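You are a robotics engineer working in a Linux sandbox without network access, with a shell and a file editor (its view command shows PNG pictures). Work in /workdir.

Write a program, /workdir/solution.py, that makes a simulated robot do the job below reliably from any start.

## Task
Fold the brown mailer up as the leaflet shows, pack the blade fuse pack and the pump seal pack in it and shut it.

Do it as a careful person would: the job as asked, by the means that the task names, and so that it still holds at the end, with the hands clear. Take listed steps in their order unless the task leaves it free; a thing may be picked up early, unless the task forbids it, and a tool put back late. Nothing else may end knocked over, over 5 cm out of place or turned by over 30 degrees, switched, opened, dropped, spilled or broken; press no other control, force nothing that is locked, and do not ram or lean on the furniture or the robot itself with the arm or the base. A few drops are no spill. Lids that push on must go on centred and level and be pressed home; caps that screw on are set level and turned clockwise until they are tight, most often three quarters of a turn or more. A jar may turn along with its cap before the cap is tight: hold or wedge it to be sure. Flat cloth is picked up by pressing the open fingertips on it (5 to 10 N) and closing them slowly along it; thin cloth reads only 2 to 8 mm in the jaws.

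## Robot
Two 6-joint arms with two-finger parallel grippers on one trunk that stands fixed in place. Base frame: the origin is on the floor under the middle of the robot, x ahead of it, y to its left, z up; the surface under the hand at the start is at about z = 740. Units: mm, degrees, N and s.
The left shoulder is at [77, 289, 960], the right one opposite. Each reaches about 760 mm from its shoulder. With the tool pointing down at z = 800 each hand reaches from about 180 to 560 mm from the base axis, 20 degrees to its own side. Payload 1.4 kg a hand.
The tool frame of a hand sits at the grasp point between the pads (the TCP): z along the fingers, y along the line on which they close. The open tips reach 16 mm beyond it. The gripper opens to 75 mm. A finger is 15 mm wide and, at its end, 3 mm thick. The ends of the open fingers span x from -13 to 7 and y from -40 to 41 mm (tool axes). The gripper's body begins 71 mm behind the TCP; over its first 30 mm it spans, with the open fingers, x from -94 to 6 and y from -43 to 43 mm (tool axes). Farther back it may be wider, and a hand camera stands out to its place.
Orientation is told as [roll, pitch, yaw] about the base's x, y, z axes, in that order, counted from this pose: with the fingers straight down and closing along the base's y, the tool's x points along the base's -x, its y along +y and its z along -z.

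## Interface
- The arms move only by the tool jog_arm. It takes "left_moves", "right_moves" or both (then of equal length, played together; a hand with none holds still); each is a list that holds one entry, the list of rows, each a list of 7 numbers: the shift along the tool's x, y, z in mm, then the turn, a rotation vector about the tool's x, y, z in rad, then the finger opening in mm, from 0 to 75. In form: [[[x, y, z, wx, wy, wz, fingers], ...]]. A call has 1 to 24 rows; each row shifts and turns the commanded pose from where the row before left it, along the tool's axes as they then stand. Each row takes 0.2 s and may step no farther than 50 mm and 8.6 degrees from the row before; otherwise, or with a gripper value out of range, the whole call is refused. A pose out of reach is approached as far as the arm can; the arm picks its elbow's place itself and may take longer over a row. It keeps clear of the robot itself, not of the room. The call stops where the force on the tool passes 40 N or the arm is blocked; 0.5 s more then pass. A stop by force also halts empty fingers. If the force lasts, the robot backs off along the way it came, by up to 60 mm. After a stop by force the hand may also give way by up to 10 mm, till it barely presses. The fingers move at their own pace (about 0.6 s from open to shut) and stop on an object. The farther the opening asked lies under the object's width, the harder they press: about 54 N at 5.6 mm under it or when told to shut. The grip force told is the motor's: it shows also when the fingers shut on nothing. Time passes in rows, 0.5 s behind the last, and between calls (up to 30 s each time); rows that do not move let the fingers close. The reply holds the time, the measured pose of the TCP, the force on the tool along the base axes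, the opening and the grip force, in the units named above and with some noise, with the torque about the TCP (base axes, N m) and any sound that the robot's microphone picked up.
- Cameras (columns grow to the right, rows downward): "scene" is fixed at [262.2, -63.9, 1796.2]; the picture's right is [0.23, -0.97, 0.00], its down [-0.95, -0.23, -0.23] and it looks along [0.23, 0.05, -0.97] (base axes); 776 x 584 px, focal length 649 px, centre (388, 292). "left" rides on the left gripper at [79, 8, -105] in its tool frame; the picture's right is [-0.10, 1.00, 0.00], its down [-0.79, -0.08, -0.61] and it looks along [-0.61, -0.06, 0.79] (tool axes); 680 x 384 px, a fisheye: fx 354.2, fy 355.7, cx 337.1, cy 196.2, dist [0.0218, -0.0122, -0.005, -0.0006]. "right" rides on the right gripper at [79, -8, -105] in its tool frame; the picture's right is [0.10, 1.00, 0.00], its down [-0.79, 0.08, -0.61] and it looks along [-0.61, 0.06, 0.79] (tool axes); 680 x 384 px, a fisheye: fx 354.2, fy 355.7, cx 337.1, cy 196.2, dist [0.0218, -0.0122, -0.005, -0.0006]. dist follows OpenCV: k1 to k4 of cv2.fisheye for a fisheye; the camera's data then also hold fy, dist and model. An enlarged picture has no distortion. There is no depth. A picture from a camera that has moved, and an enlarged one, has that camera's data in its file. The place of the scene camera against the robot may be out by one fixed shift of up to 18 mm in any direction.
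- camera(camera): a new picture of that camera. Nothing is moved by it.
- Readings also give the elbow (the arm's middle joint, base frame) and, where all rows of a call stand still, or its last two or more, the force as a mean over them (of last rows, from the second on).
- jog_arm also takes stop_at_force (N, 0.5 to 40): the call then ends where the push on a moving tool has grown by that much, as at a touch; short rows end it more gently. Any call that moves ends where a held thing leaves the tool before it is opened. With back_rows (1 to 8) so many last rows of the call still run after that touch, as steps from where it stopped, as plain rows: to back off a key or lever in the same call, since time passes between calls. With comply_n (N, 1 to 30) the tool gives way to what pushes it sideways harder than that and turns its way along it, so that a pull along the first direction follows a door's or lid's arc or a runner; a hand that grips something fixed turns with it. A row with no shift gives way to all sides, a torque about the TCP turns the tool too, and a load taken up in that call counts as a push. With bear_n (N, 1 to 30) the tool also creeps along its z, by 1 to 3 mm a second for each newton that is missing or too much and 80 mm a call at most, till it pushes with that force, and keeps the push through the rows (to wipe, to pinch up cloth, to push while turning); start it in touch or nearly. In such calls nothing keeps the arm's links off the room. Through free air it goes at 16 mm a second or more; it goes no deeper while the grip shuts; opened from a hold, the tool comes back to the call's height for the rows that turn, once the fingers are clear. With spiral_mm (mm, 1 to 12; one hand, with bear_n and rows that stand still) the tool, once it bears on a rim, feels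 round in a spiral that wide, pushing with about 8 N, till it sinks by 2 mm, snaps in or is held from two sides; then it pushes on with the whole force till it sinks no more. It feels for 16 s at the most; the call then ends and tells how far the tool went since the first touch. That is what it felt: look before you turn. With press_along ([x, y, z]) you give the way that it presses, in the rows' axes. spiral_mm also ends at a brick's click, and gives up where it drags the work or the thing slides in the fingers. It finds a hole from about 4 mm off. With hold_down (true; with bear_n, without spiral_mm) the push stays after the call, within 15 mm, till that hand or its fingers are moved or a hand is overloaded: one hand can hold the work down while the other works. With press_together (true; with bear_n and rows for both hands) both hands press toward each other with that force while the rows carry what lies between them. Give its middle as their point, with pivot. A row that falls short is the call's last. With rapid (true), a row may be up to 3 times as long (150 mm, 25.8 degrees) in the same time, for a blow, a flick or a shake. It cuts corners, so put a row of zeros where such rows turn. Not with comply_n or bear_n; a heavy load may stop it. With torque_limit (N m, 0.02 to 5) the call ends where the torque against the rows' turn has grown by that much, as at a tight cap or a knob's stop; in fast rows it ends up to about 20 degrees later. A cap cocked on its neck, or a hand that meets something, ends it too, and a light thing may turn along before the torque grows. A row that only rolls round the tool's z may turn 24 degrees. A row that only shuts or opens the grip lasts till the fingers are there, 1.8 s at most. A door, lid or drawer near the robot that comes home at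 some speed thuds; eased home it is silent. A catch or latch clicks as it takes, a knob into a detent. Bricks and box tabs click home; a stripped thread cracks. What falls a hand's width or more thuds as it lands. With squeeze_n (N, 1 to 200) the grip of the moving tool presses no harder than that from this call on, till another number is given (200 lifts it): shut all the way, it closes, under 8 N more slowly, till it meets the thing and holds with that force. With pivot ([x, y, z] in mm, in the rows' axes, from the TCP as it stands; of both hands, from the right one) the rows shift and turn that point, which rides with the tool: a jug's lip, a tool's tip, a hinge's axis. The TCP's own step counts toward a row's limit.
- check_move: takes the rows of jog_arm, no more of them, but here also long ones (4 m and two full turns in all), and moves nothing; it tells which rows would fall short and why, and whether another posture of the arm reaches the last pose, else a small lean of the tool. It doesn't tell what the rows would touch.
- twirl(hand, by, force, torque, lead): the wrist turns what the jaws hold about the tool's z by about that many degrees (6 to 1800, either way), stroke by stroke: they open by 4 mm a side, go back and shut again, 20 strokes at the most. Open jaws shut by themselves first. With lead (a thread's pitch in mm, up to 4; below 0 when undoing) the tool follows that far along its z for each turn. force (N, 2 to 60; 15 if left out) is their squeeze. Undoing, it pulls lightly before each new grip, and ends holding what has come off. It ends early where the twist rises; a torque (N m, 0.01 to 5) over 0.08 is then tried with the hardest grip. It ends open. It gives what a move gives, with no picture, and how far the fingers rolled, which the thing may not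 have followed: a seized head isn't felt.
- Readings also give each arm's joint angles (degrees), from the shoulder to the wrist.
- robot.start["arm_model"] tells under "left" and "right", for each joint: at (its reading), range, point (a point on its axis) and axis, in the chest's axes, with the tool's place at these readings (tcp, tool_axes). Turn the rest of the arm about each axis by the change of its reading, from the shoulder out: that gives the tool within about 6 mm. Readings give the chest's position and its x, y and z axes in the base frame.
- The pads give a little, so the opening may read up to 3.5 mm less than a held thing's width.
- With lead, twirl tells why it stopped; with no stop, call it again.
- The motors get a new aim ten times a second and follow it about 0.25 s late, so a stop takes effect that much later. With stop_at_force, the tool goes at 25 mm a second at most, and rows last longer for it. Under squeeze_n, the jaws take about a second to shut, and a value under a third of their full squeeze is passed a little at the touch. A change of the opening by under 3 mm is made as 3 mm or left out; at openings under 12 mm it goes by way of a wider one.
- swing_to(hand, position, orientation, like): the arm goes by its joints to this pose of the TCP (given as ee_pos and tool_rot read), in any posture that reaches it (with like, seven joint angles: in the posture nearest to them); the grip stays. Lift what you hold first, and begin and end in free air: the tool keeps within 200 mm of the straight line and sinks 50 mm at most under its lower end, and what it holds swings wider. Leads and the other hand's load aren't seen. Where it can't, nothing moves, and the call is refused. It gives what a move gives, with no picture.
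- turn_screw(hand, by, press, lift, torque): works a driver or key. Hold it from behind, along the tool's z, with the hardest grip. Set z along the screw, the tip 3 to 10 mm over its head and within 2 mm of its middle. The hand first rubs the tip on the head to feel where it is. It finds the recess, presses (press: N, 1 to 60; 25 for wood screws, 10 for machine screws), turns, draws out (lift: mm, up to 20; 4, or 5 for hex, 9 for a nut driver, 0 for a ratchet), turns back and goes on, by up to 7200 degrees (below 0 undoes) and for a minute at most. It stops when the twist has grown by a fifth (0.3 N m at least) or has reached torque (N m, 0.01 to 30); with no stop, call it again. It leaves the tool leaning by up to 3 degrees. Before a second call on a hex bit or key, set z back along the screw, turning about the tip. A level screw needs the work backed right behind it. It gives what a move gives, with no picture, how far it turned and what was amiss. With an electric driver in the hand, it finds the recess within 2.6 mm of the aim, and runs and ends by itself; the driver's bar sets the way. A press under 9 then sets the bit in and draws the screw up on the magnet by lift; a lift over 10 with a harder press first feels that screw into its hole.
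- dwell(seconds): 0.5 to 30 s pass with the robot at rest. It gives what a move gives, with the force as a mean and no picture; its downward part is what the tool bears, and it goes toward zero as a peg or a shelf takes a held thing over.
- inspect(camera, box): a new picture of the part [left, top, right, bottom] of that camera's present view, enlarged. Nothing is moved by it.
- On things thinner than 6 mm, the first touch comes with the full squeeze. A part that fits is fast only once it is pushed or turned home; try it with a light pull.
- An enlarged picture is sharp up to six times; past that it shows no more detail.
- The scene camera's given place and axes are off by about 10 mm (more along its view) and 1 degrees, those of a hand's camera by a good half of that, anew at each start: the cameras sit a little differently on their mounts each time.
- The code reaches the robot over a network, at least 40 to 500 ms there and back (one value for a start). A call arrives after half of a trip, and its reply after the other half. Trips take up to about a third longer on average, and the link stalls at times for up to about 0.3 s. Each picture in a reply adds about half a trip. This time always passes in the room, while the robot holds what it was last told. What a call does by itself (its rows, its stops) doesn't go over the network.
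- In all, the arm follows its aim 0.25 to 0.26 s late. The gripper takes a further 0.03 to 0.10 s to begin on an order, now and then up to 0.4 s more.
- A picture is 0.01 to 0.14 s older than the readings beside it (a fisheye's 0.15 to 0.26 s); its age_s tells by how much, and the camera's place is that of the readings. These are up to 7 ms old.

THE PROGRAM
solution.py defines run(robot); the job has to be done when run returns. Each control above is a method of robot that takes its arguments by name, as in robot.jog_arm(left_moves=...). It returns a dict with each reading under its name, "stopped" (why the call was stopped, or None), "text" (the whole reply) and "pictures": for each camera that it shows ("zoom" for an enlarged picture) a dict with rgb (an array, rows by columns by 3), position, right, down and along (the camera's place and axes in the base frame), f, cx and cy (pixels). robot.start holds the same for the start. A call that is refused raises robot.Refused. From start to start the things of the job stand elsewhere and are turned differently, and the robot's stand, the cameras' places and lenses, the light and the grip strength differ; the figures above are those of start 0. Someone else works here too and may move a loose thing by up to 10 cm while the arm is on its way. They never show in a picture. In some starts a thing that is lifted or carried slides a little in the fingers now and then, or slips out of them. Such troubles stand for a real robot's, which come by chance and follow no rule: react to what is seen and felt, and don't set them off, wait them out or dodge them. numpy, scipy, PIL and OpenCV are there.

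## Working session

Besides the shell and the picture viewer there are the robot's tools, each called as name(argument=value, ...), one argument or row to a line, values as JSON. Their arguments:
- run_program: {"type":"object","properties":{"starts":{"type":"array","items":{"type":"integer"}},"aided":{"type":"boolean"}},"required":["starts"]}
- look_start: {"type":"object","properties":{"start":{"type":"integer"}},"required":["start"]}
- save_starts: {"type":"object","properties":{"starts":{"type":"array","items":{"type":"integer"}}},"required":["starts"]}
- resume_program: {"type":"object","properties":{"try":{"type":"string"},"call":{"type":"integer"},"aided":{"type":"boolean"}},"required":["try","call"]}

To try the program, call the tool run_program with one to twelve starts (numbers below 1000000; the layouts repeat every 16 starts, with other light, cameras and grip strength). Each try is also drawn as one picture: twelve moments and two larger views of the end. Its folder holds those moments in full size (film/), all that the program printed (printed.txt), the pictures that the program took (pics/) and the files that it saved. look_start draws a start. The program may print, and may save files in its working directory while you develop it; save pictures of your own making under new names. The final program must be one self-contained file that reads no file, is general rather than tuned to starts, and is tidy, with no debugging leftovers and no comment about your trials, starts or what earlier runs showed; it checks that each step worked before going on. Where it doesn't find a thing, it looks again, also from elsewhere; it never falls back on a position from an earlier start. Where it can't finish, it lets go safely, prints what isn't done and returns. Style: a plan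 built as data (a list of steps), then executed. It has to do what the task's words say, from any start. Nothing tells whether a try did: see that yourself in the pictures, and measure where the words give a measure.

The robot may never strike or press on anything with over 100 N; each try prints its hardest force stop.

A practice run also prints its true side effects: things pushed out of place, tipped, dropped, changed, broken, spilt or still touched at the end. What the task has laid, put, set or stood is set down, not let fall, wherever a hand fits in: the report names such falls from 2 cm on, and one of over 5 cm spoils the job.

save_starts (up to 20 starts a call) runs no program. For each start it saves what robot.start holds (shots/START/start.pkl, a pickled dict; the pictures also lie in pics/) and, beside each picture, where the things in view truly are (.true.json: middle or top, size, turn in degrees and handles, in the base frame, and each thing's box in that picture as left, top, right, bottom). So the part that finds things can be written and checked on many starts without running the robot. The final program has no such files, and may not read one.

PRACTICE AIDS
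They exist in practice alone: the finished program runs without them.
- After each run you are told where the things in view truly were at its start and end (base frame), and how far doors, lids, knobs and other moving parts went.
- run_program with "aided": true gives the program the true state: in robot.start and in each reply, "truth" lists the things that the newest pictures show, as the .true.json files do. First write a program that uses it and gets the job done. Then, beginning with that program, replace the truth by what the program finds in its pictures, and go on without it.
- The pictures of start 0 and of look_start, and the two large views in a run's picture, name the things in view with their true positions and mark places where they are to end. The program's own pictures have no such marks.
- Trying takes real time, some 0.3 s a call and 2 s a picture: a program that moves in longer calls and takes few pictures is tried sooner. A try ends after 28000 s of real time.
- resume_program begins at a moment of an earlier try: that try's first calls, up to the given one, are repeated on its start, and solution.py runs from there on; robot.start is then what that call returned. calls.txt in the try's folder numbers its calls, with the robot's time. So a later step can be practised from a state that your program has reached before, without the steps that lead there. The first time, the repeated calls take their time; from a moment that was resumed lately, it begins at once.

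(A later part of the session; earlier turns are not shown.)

```bash
cd /workdir; sed -n 330,600p dev/p6_steps.py; cat dev/dbg.py dev/mk.sh dev/t_lib.py dev/t_see.py dev/ed.py
```

```text
                             for length, more in ((63, 0), (6.8, curl * 0.43), (44, curl)))
            if not k:
                self.run(way.to(tip + UP * 55, (0, 18, forward), 75, 1, NONE, FAST).to(tip + UP * 4, pace=STEADY))
            way.to(tip, (0, 18 - 2 * k, forward), push=(-0.4 * k, 0, -2.2), pace=GENTLE)
        self.follow(way)
        return curl

    def roll_side(self, name):
        """Raise a side wall, roll its inner half over the ears and work its tabs into the slots."""
        self.hold(OTHER[name], 'front wall')
        way, v, forward = self.way(name), -22, 21

        def roll(rows, held):
            for angle, out, radius in rows:
                push = vec(min(-2.2 * cos(angle), -0.5), 0, -2.2 * sin(angle)) if held else -2 * UP
                tip = vec(95 - 5 * np.clip((angle - 70) / 30, 0, 1) - radius * sin(angle), v, 64 + radius * cos(angle))
                gap = (100 - tip[0]) * cos(out) + (66 - tip[2]) * sin(max(0, -out)) + max(0, (130 - angle) / 4)
                way.to(tip, (0, out, forward), min(75, gap) if angle > 100 else 75, 1, push, GENTLE)
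            return way

        def astride(lean, depth=30):
            """The middle between the fingertips, from the wall's top, when they clamp the wall at this lean."""
            gap = (9.5 + depth * sin(lean)) / cos(lean)
            return vec(depth * sin(lean) - gap / 2 * cos(lean), 0, -depth * cos(lean) - gap / 2 * sin(lean))

        start = min(self.raise_side(way, v, forward), 125)
        rolled = self.follow(roll([row for row in ROLL if row[0] > start], True))
        self.run(way.to(way.tip(), push=-2 * UP))
        self.let_go()
        self.rig.clicks = 0
        if rolled:
            self.run(roll(((145, -10, 46), (153, -18, 45), (160, -22, 44)), False))
            self.run(way.to(finger=-1).to(gap=24, pace=SLOW).to().to().to().to().to(), squeeze_n=30)
            self.rig.grip(name, 0, 20)
            top = way.tip() - astride(22)
            for lean, outward in ((22, 1), (26, 2), (30, 2.6), (34, 2.8), (38, 3)):
                if not self.rig.clicks:
                    self.run(way.to(top + astride(lean), (0, -lean, forward), push=(outward, 0, -7), pace=SLOW).to())
            self.rig.relax(name)
            self.rig.grip(name, 60)
        else:
            reached = np.degrees(np.arctan2(92 - way.tip()[0], way.tip()[2] - 64))
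            self.run(roll([row for row in ROLL[::-1] if 45 < row[0] < reached], False))
        self.run(way.to(way.tip(), push=NONE).to(by=(-8, 0, 30), pace=STEADY).to(by=UP * 50, lean=(0, 0, forward)))
        self.see({f'{name} outer': 90, f'{name} top': 78, f'{name} inner': 102})

    def is_locked(self, name):
        return name in self.locked

    def lock_side(self, name):
        """Press on the top of a side wall till its tabs click home."""
        way = self.way(name).to((94.5, -5, 90), (80, -2, 11), 44, 0, NONE, FAST)
        self.run(way.to().to().to(by=UP * -21, pace=SLOW))
        self.run(way.to(way.tip() - UP * 2, push=-26 * UP).to())
        self.release(way)
        if self.rig.clicks:
            self.locked.add(name)
        self.see({f'{name} outer': 90})

    # ---- wings, tuck flap and lid

    def crease_wing(self, name):
        """Pinch a wing and swing it in, which breaks its crease."""
        self.hold(OTHER[name], 'front wall')
        way, v = self.way(name), on_lid(0, self.lid_lean(), 42)[1] - CARD / 2

        def swing(angle):
            return vec(86.8 + 38 * cos(angle), v - 38 * sin(angle), 131), (90 - angle, 45 * cos(angle), 45 * sin(angle))

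        start = self.angle(f'{name} wing')
        way.to((215, 30, 200), swing(start)[1], 44, 0, NONE, FAST).to(swing(start)[0], by=(45, 0, 45))
        self.run(way.to(*swing(start), pace=STEADY).to().to())
        self.rig.grip(name, 0, 40)
        for angle in np.linspace(start, 104, 8)[1:]:
            way.to(*swing(angle))
        self.run(way)
        self.rig.wait(3)
        self.run(way.to(*swing(70)))
        self.rig.grip(name, 36)
        self.run(way.to(by=(18, -40, 45)).to((185, -10, 175), (75, 50, 10), pace=FAST))
        self.see({f'{name} wing': 58})

    def fold_wing(self, name):
        """Fold a wing close to the lid between the fingers, so that it springs back to square."""
        self.hold(OTHER[name], 'front wall')
        way, v, start = self.way(name), on_lid(0, self.lid_lean(), 50)[1] - CARD / 2, self.angle(f'{name} wing')

        def at(angle):
            return vec(86.8 + 38 * cos(angle) + 1.4 * sin(angle), v - 38 * sin(angle) + 1.4 * cos(angle), 122)

        way.to((175, v - 30, 140), (90, 62, 0), 75, 1, NONE, FAST)
        self.run(way.to(at(start - 3) + (28, 0, 3), pace=STEADY))
        for angle, force, gap in ((start, 0.5, 75), (72, 1.8, 75), (85, 2.6, 68), (100, 2.8, 56), (115, 2.8, 46),
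                                  (130, 2.6, 36), (142, 2.2, 28)):
            if angle >= start:
                way.to(at(angle), gap=gap, push=force * vec(-sin(angle), -cos(angle) * (1 if angle < 110 else 0.5), 0),
                       pace=GENTLE)
        self.follow(way)
        way.to(finger=-1).to((way.tip(-1)[0] - 3, v + 1.4, 122), gap=38 * sin(157) + CARD, push=-0.7 * RIGHT, pace=SLOW)
        self.run(way.to().to(), squeeze_n=15)
        self.rig.wait(SET_TIME)
        way.to(finger=1).to(at(125), gap=42, push=-RIGHT, pace=GENTLE).to(at(100), gap=56, push=NONE).to(at(80), gap=62)
        self.run(way.to(by=(60, 0, 20), pace=FAST), squeeze_n=200)
        self.see({f'{name} wing': 90})

    def fold_tuck(self):
        """Pinch the tuck flap and turn it forward, then push it on with the upper finger, toward the lid's hinge.
        It is left well short of square, so that it will bear on the front wall and keep the lid shut."""
        self.hold('left', 'front wall')
        way, lid, start, reach, over = self.way('right'), self.lid_lean(), self.angle('tuck'), 40, 77
        first = min(lid + start, over)

        def bend(tuck, lid_moment, gap):
            lean, stiff = lid + lid_moment / 14, 162 if start < 50 else 162 * np.clip((tuck - start) / 60, 0, 1)
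            return way.to(on_tuck(52, lean, tuck, reach - 2), (90, 22, 0, over), gap, -1,
                          tuck_push(lean, tuck, reach - 2, stiff, lid_moment), GENTLE)

        grip = on_tuck(52, lid, start, reach, 0)
        way.to((150, 10, 280) if start < 30 else (150, -50, 250), (90, 32, 0, max(8, first - 15)), 50, 0, NONE, FAST)
        way.to(grip + 22 * RIGHT + 38 * along_flap(first + 25 * cos(first)), (90, 22, 0, first))
        self.run(way.to(grip + 20 * RIGHT + 25 * along_flap(first), pace=STEADY).to(grip).to().to())
        if start < 50:
            self.rig.grip('right', 0)
            for t in np.linspace(0, 1, 8)[1:]:
                lean, tuck = lid - 3 * t, start + t * (over - lid + 3 - start)
                way.to(on_tuck(52, lean, tuck, reach, 0), (90, 22, 0, lean + tuck), push=1.7 * t * BACK, pace=GENTLE)
            self.run(way)
            self.run(bend(over - lid + 3, -40, 0))
        for tuck, lid_moment, gap in ((84, 0, 13), (93, 25, 18), (103, 20, 24), (113, -10, 24), (120, -45, 24), (122, -55, 24)):
            bend(tuck, lid_moment, gap)
        self.follow(way)
        self.rig.wait(3)
        for tuck, share, gap in ((105, 0.5, 24), (85, 0.15, 30), (64, 0, 44)):
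            way.to(on_tuck(52, lid, tuck, reach), gap=gap, push=share * tuck_push(lid, tuck, reach, 162, 0))
        self.run(way.to(by=UP * 8).to(by=(15, -50, 18), pace=STEADY).to((170, -45, 220), (90, 35, 0, 25), pace=FAST))
        self.see({'tuck': 62})

    def tilt_lid(self):
        """Bear down on the lid's corner and swing it half way, so that it stays leaning a little forward."""
        self.let_go()
        self.see()
        way, lid, tuck = self.way('right'), self.lid_lean(), self.angle('tuck')
        corner = on_tuck(8, lid, tuck, 12)
        way.to((170, 0, 220), (90, 36, 0), 24, 1, NONE, FAST).to(corner + (20, -8, 40))
        self.run(way.to(corner + UP * 5, (90, 36, 0, -10), pace=STEADY).to(corner, push=-2 * UP, pace=SLOW))
        for lean, push in ((lid + 4, (0, -0.4, -4.5)), (lid + 10, (0, 0, -5)), (22, (0, 0, -4.2)), (32, (0, 0, -3.2))):
            if lean > lid:
                way.to(on_tuck(8, lean, tuck + 12, 12), push=push, pace=GENTLE)
        self.follow(way.to(on_lid(8, 41, 17), finger=-1, push=(0, 0.6, -2.8)), 1.2)
        way.to(on_lid(8, 22, 17) + (0, 5, 6), push=NONE).to(by=(15, 0, 35), pace=FAST)
        self.run(way.to((170, -10, 220)))
        self.see({'lid': 22, 'tuck': tuck})

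    def tuck_in(self):
        """Press the tuck flap in with the front finger, close the rear one on the lid, and lower both till the flap
        is behind the front wall. The rear finger stays on the lid."""
        way, lid, start = self.way('right'), self.lid_lean(), self.angle('tuck')

        def fork(lean, tuck, bear, wider=0.0, higher=0.0):
            front, over = on_tuck(8, lean, tuck, 39), max(-8, lean + tuck / 2 - 90)
            gap = (on_lid(8, lean, 0) - front) @ along_flap(lean - 90) / cos(lean - over)
            return way.to(front + UP * higher, (90, 32 - lean / 8, 0, over), gap + wider, 1, -UP * bear, GENTLE)

        fork(lid, start, 0, 16, 45).aims[-1].pace = FAST
        self.run(fork(lid, start, 0, 16, 4).to())
        for more, share, bear, wider in ((2, 0.1, 0.4, 14), (5, 0.4, 1, 7), (7, 0.7, 1.6, 2), (9, 1, 2, 0)):
            fork(min(lid + more, 46), start + share * (114 - start), bear, wider)
        for squeeze in (114, 124, 134):
            fork(max(lid, 39), squeeze, 2)
            self.follow(fork(46, squeeze, 2), 1.2)
            if self.measure(['scene', 'left'], {'lid': 46, 'tuck': 112}) and self.angle('tuck') > 108:
                way = self.way('right')
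                for lean in (52, 57, 62, 67):
                    fork(lean, squeeze, 1.8)
                self.follow(way, 1.2)
                for lean, over, gap in ((69, 15, 48), (73, -3, 60), (76, -3, 75)):
                    way.to(on_lid(8, lean, 35), (90, 25, 0, over), gap, -1, (0, -0.5, -3))
                return self.run(way)
        fork(38, 95, 1, 4)
        fork(30, start, 0, 16, 4)
        self.run(fork(30, start, 0, 16, 45).to((170, -10, 220), pace=FAST))
        return False

    def shut_lid(self):
        """Lead the tuck flap in, unless it is inside already, and press the lid home."""
        way, lid = self.way('right'), self.lid_lean()
        if lid > ENTRY:
            way.to(on_lid(8, lid, 32) + UP * 50, (90, 25, 0, -3), 75, -1, NONE, FAST)
            self.run(way.to(by=UP * -40, pace=STEADY).to(by=UP * -10, pace=SLOW))
        if lid > ENTRY or self.tuck_in():
            way = self.way('right')
            reach = LID - np.linalg.norm((way.tip() - on_tuck(0, 0, 0, -LID, 0))[1:])
            for lean in (82, 88, 91):
                way.to(on_lid(8, max(lean, lid), reach), push=-4.5 * UP, pace=GENTLE)
            self.follow(way, 1.0)
            self.run(way.to(way.tip() - UP, push=-12 * UP))
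            self.rig.wait(SET_TIME)
            self.release(way, 70)
        self.see({'lid': 90, 'tuck': 68})

    def finish(self):
        """Let go of whatever the hands hold and take them clear."""
        self.let_go()
        self.park(*SIDE)


# ---------------------------------------------------------------- the plan

def folded(**least):
    """A check that creases, given with underscores in their names, are folded at least this far."""
    return lambda job, *_: all(job.angle(name.replace('_', ' ')) >= angle for name, angle in least.items())


PLAN = [    # what is to be done, the action, its arguments, the check, and how often it may be tried
    ('find the blank', Job.calibrate, (), Job.is_calibrated, 4),
    *[(f'clear the {pack} away', Job.put_aside, (pack,), Job.is_aside, 4) for pack in PACKS],
    ('slide the blank to the middle', Job.go_home, (), Job.is_home, 7),
    ('calibrate the arms there', Job.calibrate, (), Job.is_calibrated, 3),
    ('square the blank', Job.go_home, (), Job.is_home, 4),
    ('lift the front and back walls', Job.lift_walls, (), folded(front=35, back=25), 4),
    ('fold the back wall up', Job.fold_back_wall, (), folded(back=76), 3),
    ('fold the front wall up', Job.fold_front_wall, (), folded(front=76), 3),
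]
for _name in ('right', 'left'):
    PLAN += [(f'fold the {_name} {wall} ear in', Job.fold_ear, (_name, wall), folded(**{f'{_name}_{wall}_ear': 76}), 3)
             for wall in ('back', 'front')]
    PLAN += [(f'straighten the {wall} wall', Job.straighten, (wall,), folded(**{wall: 79}), 2) for wall in ('back', 'front')]
for _name in ('right', 'left'):
    PLAN += [(f'lift the {_name} side', Job.lift_side, (_name,), folded(**{f'{_name}_outer': 12}), 4),
             (f'roll the {_name} side wall in', Job.roll_side, (_name,), folded(**{f'{_name}_outer': 78}), 4),
             (f'lock the {_name} side wall', Job.lock_side, (_name,), Job.is_locked, 3)]
PLAN += [(f'pack the {pack}', Job.pack, (pack, u), lambda job, pack, _: job.is_packed(pack), 6)
         for pack, u in zip(PACKS, (-32, 32))]
for _name in ('left', 'right'):
    PLAN += [(f'crease the {_name} wing', Job.crease_wing, (_name,), folded(**{f'{_name}_wing': 42}), 3),
             (f'fold the {_name} wing', Job.fold_wing, (_name,), folded(**{f'{_name}_wing': 80}), 3)]
PLAN += [
    ('fold the tuck flap', Job.fold_tuck, (), folded(tuck=57), 3),
    ('tilt the lid', Job.tilt_lid, (), folded(lid=16), 3),
    ('shut the lid', Job.shut_lid, (), folded(lid=85), 4),
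]


def perform(job, step):
    """Do a step, again if need be, till its check is met."""
    what, action, arguments, done, tries = step
    for _ in range(tries):
        if done(job, *arguments):
            return
        action(job, *arguments)
    if not done(job, *arguments):
        raise Failed(f'could not {what}')


def run(robot):
    job = Job(robot)
    for index, step in enumerate(PLAN):
        try:
            perform(job, step)
        except (Failed, robot.Refused) as trouble:
            job.finish()
            print(f'Stopped: {trouble}. Not done:', '; '.join(later[0] for later in PLAN[index:]))
            return
    job.finish()
    print('The mailer is folded, packed and shut.')


# ======================= development only
import pickle, base64, sys
np.set_printoptions(precision=1, suppress=True, linewidth=200)
TN = {'front wall': 'front', 'back wall': 'back', 'tuck flap': 'tuck', 'lid': 'lid'}
for _n in SIDE:
    TN.update({f'{_n} front ear': f'{_n} front ear', f'{_n} back ear': f'{_n} back ear', f'{_n} outer wall': f'{_n} outer',
               f'{_n} wall top': f'{_n} top', f'{_n} inner wall': f'{_n} inner', f'{_n} lid wing': f'{_n} wing'})
def short(n): return {'front': 'F', 'back': 'B', 'lid': 'lid', 'tuck': 'tk'}.get(n) or (('e' + n.split()[1][0].upper()) if 'ear' in n else n.split()[1][0]) + n[0].upper()
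class Spy:
    def __init__(s, robot, n=0):
        s._r, s.n, s.start, s.Refused, s.T, s.ang, s.seen = robot, n, robot.start, robot.Refused, {}, {}, []
        s.upd(robot.start)
    def upd(s, r):
        s.time = r.get('time', getattr(s, 'time', 0))
        if r.get('truth') is not None:
            s.seen = []
            for t in r['truth']:
                s.T[t['name']] = t
                if 'now' in t and t['name'][13:] in TN: s.ang[TN[t['name'][13:]]] = t['now']; s.seen.append(TN[t['name'][13:]])
    def __getattr__(s, k):
        f = getattr(s._r, k)
        def g(**a):
            r = f(**a); s.n += 1; s.upd(r)
            if k != 'camera' and k != 'inspect' and not globals().get('FAKE'):
                for l in r['text'].split('\n'):
                    if l and not l.startswith(('time', 'left_', 'right_', 'chest', 'left joints', 'right joints', 'stops so far')): log(f'  >>#{s.n} ' + l[:170], not re.search('held thing|click', l))
            return r
        return g
def gripper_cloud(gap):
    P = []; L = []
    for z in (16, 12, 8, 4, 0, -5, -10, -15, -21, -28, -35, -42, -50, -56):
        t = np.interp(-z, [-16, 0, 15, 28, 42, 56], [2, 5, 9, 16, 26, 26]); x0 = np.interp(-z, [-16, 25, 40, 50], [-5, -43, -62, -94])
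        for x in np.linspace(x0, 6.5, int((6.5 - x0) / 7) + 2):
            for s in (-1, 1):
                for y in (0, t): P.append([x, s * (gap / 2 + y), z]); L.append('tip' if z > -1 else 'finger')
    def box(x0, x1, y0, y1, z0, z1, name):
        for x in np.linspace(x0, x1, int((x1 - x0) / 11) + 2):
            for y in np.linspace(y0, y1, int((y1 - y0) / 11) + 2):
                for z in np.linspace(z0, z1, int((z1 - z0) / 11) + 2):
                    if x in (x0, x1) or y in (y0, y1) or z in (z0, z1): P.append([x, y, z]); L.append(name)
    box(-94, 6, -43, 43, -85, -56, 'body'); box(77, 97, -12, 12, -125, -98, 'cam'); box(-15, 77, -5, 5, -127, -117, 'stalk')
    for z in np.linspace(-200, -85, 10):
        for a in np.arange(0, 360, 24): P.append([-44 + 31 * cos(a), 31 * sin(a), z]); L.append('wrist')
    return np.array(P), np.array(L)
_CL = {}
def cloud(aim):
    g = int(round(aim.gap / 3) * 3)
    if g not in _CL: _CL[g] = gripper_cloud(g)
    return aim.tcp + _CL[g][0] @ aim.R.T, _CL[g][1]
ARMS = 42; _JOB = []
def check_aims(rig, paths):
    from scipy.spatial import cKDTree
    worst = {}
    def note(k, v, txt):
        if k not in worst or v < worst[k][0]: worst[k] = (v, txt)
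    def cmd(n, a):
        q = inverse_kinematics(SIDE[n], a.tcp, a.R)[0]; p, R = forward_kinematics(SIDE[n], q + levers(SIDE[n], q, a.point) @ a.push / STIFFNESS)[:2]
        return Aim(p + R @ vec(1, 0, 16), R, a.gap)
    for k in range(max(map(len, paths.values()))):
        A = {n: (paths[n][min(k, len(paths[n]) - 1)] if n in paths else rig.hands[n].aim) for n in SIDE}
        for tag, B in (('', A), ('cmd', {n: cmd(n, a) for n, a in A.items()})):
            C = {n: cloud(a) for n, a in B.items()}
            for n in paths:
                a = B[n]; q, m = inverse_kinematics(SIDE[n], a.tcp, a.R); P, L = C[n]
                if m < 3 or not 12 < q[4] < 165: note(n + ' ik', m, f'{tag} wp{k} q={q}')
                h = np.maximum(P[:, 0] - 163, P[:, 2] - 865); i = h.argmin()
                if h[i] < 6: note(n + ' chest', h[i], f'{tag} wp{k} {L[i]}')
                h = np.where(L == 'tip', 99, P[:, 2] - TABLE - (L != 'finger') * 4); i = h.argmin()
                if h[i] < 1 and not tag: note(n + ' table', h[i], f'wp{k} {L[i]}')
            d, j = cKDTree(C['left'][0]).query(C['right'][0]); d = d - 22 * (np.isin(C['right'][1], ('cam', 'stalk')) | np.isin(C['left'][1][j], ('cam', 'stalk'))); i = d.argmin()
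            if d[i] < 14: note('hands', d[i], f"{tag} wp{k} R {C['right'][1][i]} L {C['left'][1][j[i]]}")
            if not tag and _JOB and globals().get('FAKE'):
                for n in paths:
                    a = B[n]; ax, at = forward_kinematics(SIDE[n], inverse_kinematics(SIDE[n], a.tcp, a.R)[0])[2:]; o = -SIDE[n] * ax[4]; e1 = ax[3]; e2 = np.cross(o, e1)
                    mot = np.array([at[4] + o * d + r * (cos(t) * e1 + sin(t) * e2) for d in (35, 55, 78, 100) for t in range(0, 360, 20) for r in (16, 33)])
                    keep = ~np.isin(C[n][1], ('tip', 'finger')); P = np.r_[C[n][0][keep], mot]; L = np.r_[C[n][1][keep], ['motor'] * len(mot)]; sh = _JOB[0].shape
                    for j, name in enumerate(NAMES):
                        Q = (P - sh.t[j]) @ sh.R[j]; near = np.flatnonzero(np.abs(Q[:, 2] - 1.35) < 14)
                        for i in near:
                            e = max(0, -cv2.pointPolygonTest(np.float32(PANELS[name][3]), (float(Q[i, 0]), float(Q[i, 1])), True)); d = np.hypot(e, Q[i, 2] - 1.35) - 1.35
                            if d < 10: note(f'{n} {L[i]} vs {name}', d, f'wp{k}')
                    if mot[:, 2].min() < TABLE + 25: note(n + ' motor table', mot[:, 2].min() - TABLE, f'wp{k}')
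            K = {}
            for n, a in B.items():
                ax, at = forward_kinematics(SIDE[n], inverse_kinematics(SIDE[n], a.tcp, a.R)[0])[2:]; o = -SIDE[n] * ax[4]
                K[n] = np.r_[np.linspace(at[2], at[3], 14), np.linspace(at[3], at[4], 4), np.linspace(at[4], at[4] + 80 * o, 5), np.linspace(at[3], at[4] + 80 * o, 5)]
            d = min(cKDTree(K['left']).query(K['right'])[0].min() - 76, *(cKDTree(K[n]).query(C[OTHER[n]][0])[0].min() - 38 for n in SIDE))
            if d < ARMS: note('arms', d, f'{tag} wp{k}')
    for k, (v, txt) in worst.items(): log(f'  !! {sys._getframe(4).f_code.co_name}:{sys._getframe(4).f_lineno} {k} {v:.0f} {txt}', globals().get('FAKE'))
_move = Rig.move
def _checked(s, paths, **o):
    check_aims(s, paths); return _move(s, paths, **o)
Rig.move = _checked

HOLDS['floor'] = ((25, 6, 0), (90, 35, 12), 28, 105)
def save(J, k):
    S = J.rig.robot; d = {a: v for a, v in J.__dict__.items() if a != 'rig'}; d['shape'] = (J.shape.origin, J.shape.yaw, J.shape.angles)
    pickle.dump(dict(job=d, n=S.n, T=S.T, ang=S.ang, k=k, scene0={**S.start['pictures']['scene'], 'rgb': S.start['pictures']['scene']['rgb'].shape},
                     hands={n: {**h.__dict__, 'aim': h.aim.__dict__} for n, h in J.rig.hands.items()}), open(f'ck_{k:02d}.pkl', 'wb'))
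def restore(robot):
    d = pickle.loads(base64.b64decode(STATE)); J = Job.__new__(Job); J.__dict__.update(d['job']); J.shape = Shape(*J.shape)
    J.rig = Rig.__new__(Rig); J.rig.clicks = 0; J.__dict__.setdefault('locked', set()); S = J.rig.robot = Spy(robot, d['n']); J.rig.hands = {}
    S.T = {**d['T'], **S.T}; S.ang = {**d['ang'], **S.ang}; S.start = {'pictures': {'scene': {**d['scene0'], 'rgb': np.zeros(d['scene0']['rgb'], 'u1')}}}
    for n, v in d['hands'].items():
        h = J.rig.hands[n] = Hand.__new__(Hand); h.__dict__.update(v); h.aim = Aim(**v['aim'])
    return J, FIRST or d['k']
_VIEWS = []; _SEEN = set(); _FIT = [0, 0]; _LAST = {}
_view = Bench.view
def view(J, camera, enlarged=False):
    v = _view(J, camera, enlarged); _VIEWS.append((camera, v)); _SEEN.update(J.rig.robot.seen); del _VIEWS[:-5]; return v
Bench.view = view
_refine = refine
def refine(*a):
    r = _refine(*a); _FIT[:] = r[1:]; return r
def pack_view(c, v): return dict(cam=c, png=cv2.imencode('.png', v.picture['rgb'])[1], meta={k: x for k, x in v.picture.items() if k != 'rgb'}, place=v.place, axes=v.axes, balls=v.balls)
_measure = Bench.measure
def measure(J, cameras, expected):
    if globals().get('FAKE'):
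        J.shape = Shape(J.shape.origin, J.shape.yaw, {**J.shape.angles, **expected}); return True
    S = J.rig.robot; del _VIEWS[:]; _SEEN.clear(); b = J.shape; ok = _measure(J, cameras, expected); s = J.shape; m = S.T.get('brown mailer')
    pickle.dump(dict(views=[pack_view(*v) for v in _VIEWS], before=(b.origin, b.yaw, b.angles), after=(s.origin, s.yaw, s.angles), expected=expected, ok=ok, ang=dict(S.ang), seen=set(_SEEN), T=dict(S.T)), open(f'see_{S.n:04d}.pkl', 'wb'))
    out = ''
    for n in NAMES[1:]:
        t = S.ang.get(n) if n in _SEEN else None; a = s.angles[n]
        if n in expected or abs(a - _LAST.get(n, 0)) > 4 or t is not None and abs(t - a) > 5: out += f' {short(n)}={a:.0f}' + (f'({t:.0f})' if t is not None and abs(t - a) > 2 else ''); _LAST[n] = a
    line = f"{'' if ok else 'BAD '}{s.origin[0]:.0f},{s.origin[1]:.0f},{s.yaw:.0f}" + (f" d{s.origin[0] - m['centre'][0]:.0f},{s.origin[1] - m['centre'][1]:.0f},{s.yaw - m['yaw']:.0f}" + (f" tilt{m['tilt']}" if m['tilt'] else '') if m else '') + f' q{_FIT[0]:.2f}/{_FIT[1]}' + out
    log(f'   #{S.n} {line}', not ok); _ROW.append(out.strip()); return ok
Bench.measure = measure
_ROW = []
def log(line, loud=False):
    open('log.txt', 'a').write(line + '\n')
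    if loud or LOUD: print(line)
_calibrate = calibrate
def calibrate(hands, views, *a):
    r = _calibrate(hands, views, *a); log(f'   cal {[len(v) for v in views.values()]} {r[2]:.2f}'); return r
_run = Bench.run
def traced(J, paths, **o):
    r = _checked(J, paths, **o); f = sys._getframe(1)
    while f.f_code.co_name in ('run', 'follow', 'carry'): f = f.f_back
    job = f.f_locals.get('self'); S = J.robot; out = ''
    if isinstance(job, Bench):
        for n in paths:
            w = job.way(n); out += f' {n[0]}{w.tip().round()} e{(w.tip() - w.local(w.hand.aim)).round()} p{w.flip * (w.M.T @ w.hand.aim.push)} g{w.hand.width:.0f}'.replace('. ', ' ').replace('.]', ']').replace('  ', ' ').replace('[ ', '[')
    ch = ' '.join(f'{short(n)}={a:.0f}' for n, a in S.ang.items() if abs(a - _TR.get(n, 0)) > 1.5); _TR.update({n: a for n, a in S.ang.items() if abs(a - _TR.get(n, 0)) > 1.5}); m = S.T.get('brown mailer')
    open('log.txt', 'a').write(f"      .{S.n} {f.f_code.co_name}{'' if r else ' STOP'}{out} | {ch} | {'%.0f %.0f %.0f' % (*m['centre'][:2], m['yaw']) if m else ''}{' tilt%s' % m['tilt'] if m and m['tilt'] else ''}\n"); return r
_TR = {}
Rig.move = traced
def run(robot):
    J, first = restore(robot) if STATE and robot.start['time'] > 5 else (Job(Spy(robot)), 0); S = J.rig.robot; summary = []; _JOB.append(J)
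    for k, step in enumerate(PLAN):
        if k < first: continue
        if k >= LAST: break
        save(J, k); log(f'{k} {step[0]} call {S.n} t={S.time:.0f}'); count = [0]; del _ROW[:]
        def act(*a): count[0] += 1; return step[1](*a)
        try: perform(J, (step[0], act, *step[2:]))
        except (Failed, robot.Refused) as e:
            log(f'FAILED {k} {step[0]} call {S.n}: {e} | {_ROW[-4:]}', True); break
        finally:
            if count[0]: summary.append(f'{k}' + '+' * (count[0] - 1))
    else: k += 1; J.finish()
    save(J, k) if k >= LAST else None
    print('steps', *summary, 'DONE' if k == len(PLAN) else '', f't={S.time:.0f}')
#!/bin/bash
# mk.sh LAST LOUD [checkpoint.pkl [FIRST]]   (development build)
cd /workdir; cat dev/p[0-9]*_*.py dev/dbg.py > solution.py; echo "LAST=$1; LOUD=$2; FIRST=${4:-0}" >> solution.py
if [ -n "$3" ]; then echo "STATE='$(base64 -w0 $3)'" >> solution.py; python3 -c "import pickle;print('call',pickle.load(open('$3','rb'))['n'])"; else echo "STATE=None" >> solution.py; fi
python3 -m py_compile solution.py
import sys,pickle,json,glob,time
for f in ('p1_geom','p2_arm','p3_mailer','p4_vision','p4b_see'): exec(open(f'/workdir/dev/{f}.py').read())
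np.set_printoptions(precision=1,suppress=True,linewidth=200)
def overlay(v,S,zoom=1):
    im=cv2.resize(v.picture['rgb'][...,::-1],None,fx=zoom,fy=zoom,interpolation=cv2.INTER_CUBIC).copy()
    marks,across,outline,st=v.edges(S,3)
    px=project(v.picture,(S.points[marks]-v.place)@v.axes)
    for p,o,s in zip(px,outline,st.max(1) if len(marks) else []):
        cv2.circle(im,tuple(np.int32(np.round((p+.5)*zoom-.5))),1,((0,255,0) if o else (255,255,0)) if s>.5 else ((0,0,255) if o else (255,0,255)),-1)
    return im
def short(n): return {'front': 'F', 'back': 'B', 'lid': 'lid', 'tuck': 'tk'}.get(n) or (('e' + n.split()[1][0].upper()) if 'ear' in n else n.split()[1][0]) + n[0].upper()
def load(f):
    m=json.load(open(f[:-4]+'.json')); m['rgb']=cv2.imread(f)[...,::-1].copy(); return m
def calview(f,ck):
    p=load(f); d=pickle.load(open(ck,'rb')); n=f.split('_')[-1][:-4]; place,axes=camera_pose(p)
    if n not in SIDE: return View(p,place+d['job']['scene'][0],d['job']['scene'][1]@axes,np.zeros((1,4)))
    h=Hand.__new__(Hand); h.__dict__.update(d['hands'][n]); h.aim=Aim(**{**h.aim,'push':(0,0,0)}); R=rot(rotvec(axes))@h.mount[1].T; h.q=inverse_kinematics(h.side,place-R@h.mount[0],R)[0]
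    return View(p,*h.camera(),np.zeros((1,4)))
def unpack(d):
    return [View({**v['meta'],'rgb':cv2.imdecode(v['png'],1)},v['place'],v['axes'],v['balls']) for v in d['views']]
"""overlay of the true shape on saved views: t_see.py pkl... -> /tmp/m.png"""
exec(open('/workdir/dev/t_lib.py').read())
rows=[]
for f in sys.argv[1:]:
    d=pickle.load(open(f,'rb')); V=unpack(d)[:3]; S=Shape(*d['after'])
    T=Shape(S.origin,S.yaw,{**S.angles,**d['ang']})
    ims=[overlay(v,T,1) for v in V]; ims=[cv2.resize(i,None,fx=384/i.shape[0],fy=384/i.shape[0]) for i in ims]
    ims=[ims[0][:,:520]]+[i[:, 70:610] for i in ims[1:]]; r=np.hstack(ims)[:,:1600]; rows.append(np.pad(r,((0,0),(0,1600-r.shape[1]),(0,0))))
    print(f,d['expected'],len(d['views']))
im=np.vstack(rows); w=np.flatnonzero(im.any((0,2))).max()+1
cv2.imwrite('/tmp/m.png',im[:,:w])
def sub(p,a,b):
    p='/workdir/dev/'+p; s=open(p).read(); assert s.count(a)==1,(p,a,s.count(a)); open(p,'w').write(s.replace(a,b))
def between(p,a,b,new):
    p='/workdir/dev/'+p; s=open(p).read(); assert s.count(a)==1,(p,a,s.count(a)); i=s.index(a); j=s.index(b,i); open(p,'w').write(s[:i]+new+s[j:])
```

```bash
cd /workdir; ls runs | tail -12; grep -v '^      \.' runs/076_start7/log.txt | tail -50; echo; grep -n '' runs/076_start7/log.txt | awk -F: '$1>0' | sed -n '/fold the right back ear/,$p' | head -30
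```

```text
072_start3
073_start12
074_start12
075_start12
076_start1
076_start11
076_start13
076_start3
076_start6
076_start7
076_start8
076_start9
0 find the blank call 0 t=0
   cal [5, 7] 0.60
   #40 481,-74,-81 d8,-7,-1 q0.74/472
1 clear the blade fuse pack away call 43 t=69
2 clear the pump seal pack away call 44 t=69
3 slide the blank to the middle call 45 t=69
   #56 401,-9,-81 d9,-5,-2 q0.80/572
   #66 395,-2,-88 d10,-7,-1 q0.83/597
4 calibrate the arms there call 66 t=109
   cal [8, 8] 0.77
   #108 392,-1,-88 d7,-6,-1 q0.74/444 B=-5 eBR=-4(0)
5 square the blank call 108 t=182
6 lift the front and back walls call 108 t=182
   #113 394,-1,-88 d9,-6,-1 q0.90/381
   #148 388,-3,-88 d8,-6,-1 q0.86/496 F=63 B=47
7 fold the back wall up call 148 t=270
   #152 390,-7,-89 d8,-6,-2 q0.95/348
  !! push_back_wall:1286 right ik -6  wp2 q=[ -0.2  86.1  13.8  82.7  30.  -42. ]
   #159 390,-7,-89 d8,-6,-2 q0.83/226 B=84
8 fold the front wall up call 159 t=314
   #166 390,-6,-89 d8,-5,-2 q0.94/208 F=85 lid=5
9 fold the right back ear in call 166 t=350
  !! fold_ear:1334 right ik -2  wp1 q=[-2.9 71.4 39.  90.4 62.9 25.7]
  >>#167 right hand out of reach, approached as far as the arm can: row 18 (row 18: joint 4 at its end (1 is at the shoulder); short by 6.0 mm and 3.0 degrees)
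   #185 390,-7,-89 d8,-6,-2 q0.88/283 B=70 eBR=-4
  !! fold_ear:1334 right ik -2 cmd wp1 q=[-3.  71.4 38.8 90.5 62.9 25.6]
  >>#186 right hand out of reach, approached as far as the arm can: row 19 (row 19: joint 4 at its end (1 is at the shoulder); short by 5.0 mm and 3.0 degrees)
   #203 390,-7,-89 d8,-6,-2 q0.90/299 eBR=-3
  !! fold_ear:1334 right ik -3  wp1 q=[-3.  71.6 38.5 90.7 63.  25.5]
  >>#204 right hand out of reach, approached as far as the arm can: row 19 (row 19: joint 4 at its end (1 is at the shoulder); short by 5.0 mm and 3.0 degrees)
   #221 390,-8,-89 d8,-7,-2 q0.90/305 B=65 eBR=-2
FAILED 9 fold the right back ear in call 221: could not fold the right back ear in | ['B=70 eBR=-4', 'eBR=-3', 'B=65 eBR=-2']

114:9 fold the right back ear in call 166 t=350
115:  !! fold_ear:1334 right ik -2  wp1 q=[-2.9 71.4 39.  90.4 62.9 25.7]
116:  >>#167 right hand out of reach, approached as far as the arm can: row 18 (row 18: joint 4 at its end (1 is at the shoulder); short by 6.0 mm and 3.0 degrees)
117:      .168 fold_ear STOP r[218 68 80] e[0 0 0] p[0 0 0] g0 |  | 382 -1 -87
118:      .169 fold_ear r[141 67 17] e[11 2 3] p[-0.2 -0  0 ] g0 | eBR=-17 B=72 | 382 -1 -87
119:      .170 fold_ear r[131 42 14] e[0 -11 -0] p[-1.3 -1 -0.2] g0 | eBR=-4 | 382 -1 -87
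120:      .171 fold_ear r[126 37 16] e[-2 -6 0] p[-1.7 -0.2 -0.1] g0 |  | 382 -1 -87
121:      .172 fold_ear r[117 32 17] e[-5 -3 0] p[-1.8 0.6 -0.2] g0 |  | 382 -1 -87
122:      .173 fold_ear r[112 29 17] e[-2 1 -0] p[-1.5 1.1 -0.3] g0 |  | 382 -1 -87
123:      .174 fold_ear r[100 25 19] e[-4 2 1] p[-1.4 1.4 -0.3] g0 |  | 382 -1 -87
124:      .175 fold_ear r[92 26 20] e[-2 3 2] p[-1.1 1.5 -0.4] g0 |  | 382 -1 -87
125:      .176 fold_ear r[82 27 18] e[-1 3 -0] p[-0.8 1.6 -0.6] g0 |  | 382 -1 -87
126:      .177 fold_ear r[74 30 16] e[1 1 -1] p[-0.5 1.6 -0.6] g0 | F=84 | 382 -1 -87
127:      .178 fold_ear r[68 41 17] e[2 4 0] p[-0.2 1.7 -0.5] g0 |  | 382 -1 -87
128:      .179 fold_ear r[67 42 17] e[1 6 1] p[-0.4 1.3 -0.5] g0 |  | 382 -1 -87
129:      .181 fold_ear r[186 36 91] e[3 9 3] p[0 0 0] g0 |  | 382 -1 -87
130:      .182 see r[194 -31 136] e[-1 -1 1] p[0 0 0] g0 |  | 382 -1 -87
131:   #185 390,-7,-89 d8,-6,-2 q0.88/283 B=70 eBR=-4
132:  !! fold_ear:1334 right ik -2 cmd wp1 q=[-3.  71.4 38.8 90.5 62.9 25.6]
133:  >>#186 right hand out of reach, approached as far as the arm can: row 19 (row 19: joint 4 at its end (1 is at the shoulder); short by 5.0 mm and 3.0 degrees)
134:      .187 fold_ear STOP r[216 69 81] e[0 0 0] p[0 0 0] g0 |  | 382 -1 -87
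135:      .188 fold_ear r[140 66 20] e[10 2 6] p[-0.2 -0  0 ] g0 | eBR=-15 B=69 | 382 -1 -87
136:      .189 fold_ear r[131 42 12] e[-0 -12 -2] p[-1.2 -1 -0.4] g0 | eBR=-4 B=68 | 382 -1 -87
137:      .190 fold_ear r[125 37 15] e[-3 -6 -1] p[-1.5 -0.1 -0.2] g0 |  | 382 -1 -87
138:      .191 fold_ear r[118 33 17] e[-4 -1 1] p[-1.5 0.7 -0.2] g0 |  | 382 -1 -87
139:      .192 fold_ear r[112 29 17] e[-2 2 -0] p[-1.3 1.1 -0.2] g0 |  | 382 -1 -87
140:      .193 fold_ear r[101 24 19] e[-3 1 1] p[-1.2 1.3 -0.3] g0 |  | 382 -1 -87
141:      .194 fold_ear r[92 25 20] e[-2 3 2] p[-0.9 1.6 -0.4] g0 |  | 382 -1 -87
142:      .195 fold_ear r[83 30 20] e[0 6 2] p[-0.6 1.6 -0.6] g0 |  | 382 -1 -87
143:      .196 fold_ear r[76 29 15] e[2 -0 -2] p[-0.4 1.4 -0.9] g0 |  | 382 -1 -87
```

```bash
cd /workdir; grep -v '^      \.' runs/076_start9/log.txt | cut -c1-220
```

```text
0 find the blank call 0 t=0
   cal [7, 7] 0.57
   #40 488,61,-150 d2,16,1 q0.82/539
1 clear the blade fuse pack away call 43 t=70
2 clear the pump seal pack away call 60 t=98
3 slide the blank to the middle call 77 t=122
  !! see:916 left ik -44  wp0 q=[  14.8   75.7   13.8  121.    62.8 -127.2]
  >>#85 left hand out of reach, approached as far as the arm can: row 6 (row 6: joint 4 at its end (1 is at the shoulder); short by 5.0 mm and 1.0 degrees)
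   #89 391,7,-152 d4,11,2 q0.93/633
  >>#94 stopped in row 7 (right hand): the arm was blocked (hand on something outside); the commanded pose is now the measured one
  !! drag:1055 right ik -8  wp3 q=[ 33.2  66.5  35.3  96.5  78.4 -58.8]
  >>#97 right hand out of reach, approached as far as the arm can: row 7 (row 7: joint 4 at its end (1 is at the shoulder); short by 19.0 mm and 0.0 degrees)
   #103 388,9,-150 d3,10,2 q0.91/740
  !! go_home:1126 left chest -5 cmd wp0 body
  >>#107 stopped in row 18 (left hand): the arm was blocked (hand on something outside); the commanded pose is now the measured one
   #115 382,-1,-126 d5,12,1 q0.84/650
   #125 371,7,-97 d4,12,1 q0.84/623 eFL=-4(0)
   #135 372,2,-92 d4,12,2 q0.83/613
4 calibrate the arms there call 135 t=217
  !! survey:950 left ik 0  wp0 q=[27.3 56.7 40.3 87.8 75.2  4.7]
  !! survey:950 right ik 0  wp0 q=[27.3 56.7 40.3 87.8 75.2  4.7]
  >>#174 right hand out of reach, approached as far as the arm can: row 2 (row 2: joint 4 at its end (1 is at the shoulder); short by 11.0 mm and 0.0 degrees)
   cal [8, 8] 0.64
   #178 370,1,-92 d2,11,2 q0.82/428
5 square the blank call 178 t=291
6 lift the front and back walls call 178 t=291
  !! press:964 hands 7  wp0 R finger L body
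   #183 372,1,-92 d4,11,2 q0.88/369
   #218 367,1,-92 d3,11,2 q0.75/457 F=64 B=46
7 fold the back wall up call 218 t=379
   #222 369,-2,-92 d4,10,2 q0.87/326 wR=5(0)
   #229 369,-2,-92 d4,10,2 q0.90/267 B=84
8 fold the front wall up call 229 t=424
   #236 369,-2,-92 d4,10,2 q0.92/215 F=86 lid=4
9 fold the right back ear in call 236 t=460
   #254 369,-2,-92 d4,10,2 q0.86/316 B=72 eBL=-4(-1) eBR=89
10 fold the right front ear in call 254 t=506
   #271 369,-2,-92 d4,10,2 q0.87/317 F=78 eFR=87(94)
11 straighten the back wall call 271 t=548
   #280 369,-2,-92 d4,10,2 q0.89/268 B=83
12 straighten the front wall call 280 t=562
   #288 369,-2,-92 d4,10,2 q0.88/263 F=86 eFR=93
13 fold the left back ear in call 288 t=572
   #293 368,-3,-92 d3,9,2 q0.79/377 eFL=-0 eFR=99(94) eBR=97(89)
   #297 370,1,-92 d3,9,1 q0.86/271 eFR=104(94) eBR=98(89)
   #314 370,1,-92 d3,9,1 q0.89/293 B=72 eBL=85(87) eFR=104(94) eBR=100(89) wR=0
14 fold the left front ear in call 314 t=628
   #331 370,1,-92 d3,9,1 q0.91/300 F=78 eFL=83 eFR=103(94) eBR=102(89)
15 straighten the back wall call 331 t=669
   #340 371,1,-92 d4,9,1 q0.89/263 B=81 eFR=104(94) eBR=102(89)
16 straighten the front wall call 340 t=684
   #348 370,1,-92 d3,9,1 q0.89/260 F=87 eFR=106(94) eBR=103(89)
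17 lift the right side call 348 t=694
   #353 370,1,-92 d3,9,2 q0.82/377 eFR=104(94) eBR=103(89)
   #358 366,3,-92 d4,10,2 q0.84/270 F=91 eBL=92(86)
   #378 366,3,-92 d3,10,1 q0.79/221 eBL=95(86) eBR=97 oR=34(22)
18 roll the right side wall in call 378 t=744
  >>#397 stopped in row 6 (right hand): the held thing left the tool; the commanded pose is now the measured one
   #414 380,25,-96 d3,11,2 q0.85/330 F=86 eBL=91(86) eFR=101(90) eBR=97(90) oR=89 tR=78(69) iR=102(109)
19 lock the right side wall call 414 t=797
  >>#416 stopped in row 6 (right hand): the force on the tool passed its limit at 49 N (the readings are from after the stop); the commanded pose is now the measured one
   #423 379,23,-96 d2,10,2 q0.83/342 eFR=100(89) eBR=96(87) oR=50(52) tR=61(44) iR=95(66)
   #430 379,24,-96 d3,11,2 q0.86/356 eFR=100(94) eBR=96(89) oR=50 tR=57(45) iR=98(66)
   #437 379,24,-96 d3,11,2 q0.85/351 eBL=85 eFR=100(94) eBR=96(89) oR=50 tR=53(45) iR=102(66)
FAILED 19 lock the right side wall call 437: could not lock the right side wall | ['eFR=100(89) eBR=96(87) oR=50(52) tR=61(44) iR=95(66)', 'eFR=100(94) eBR=96(89) oR=50 tR=57(45) iR=98(66)', 'eBL=85 eFR=100(94) eBR=96(89
```

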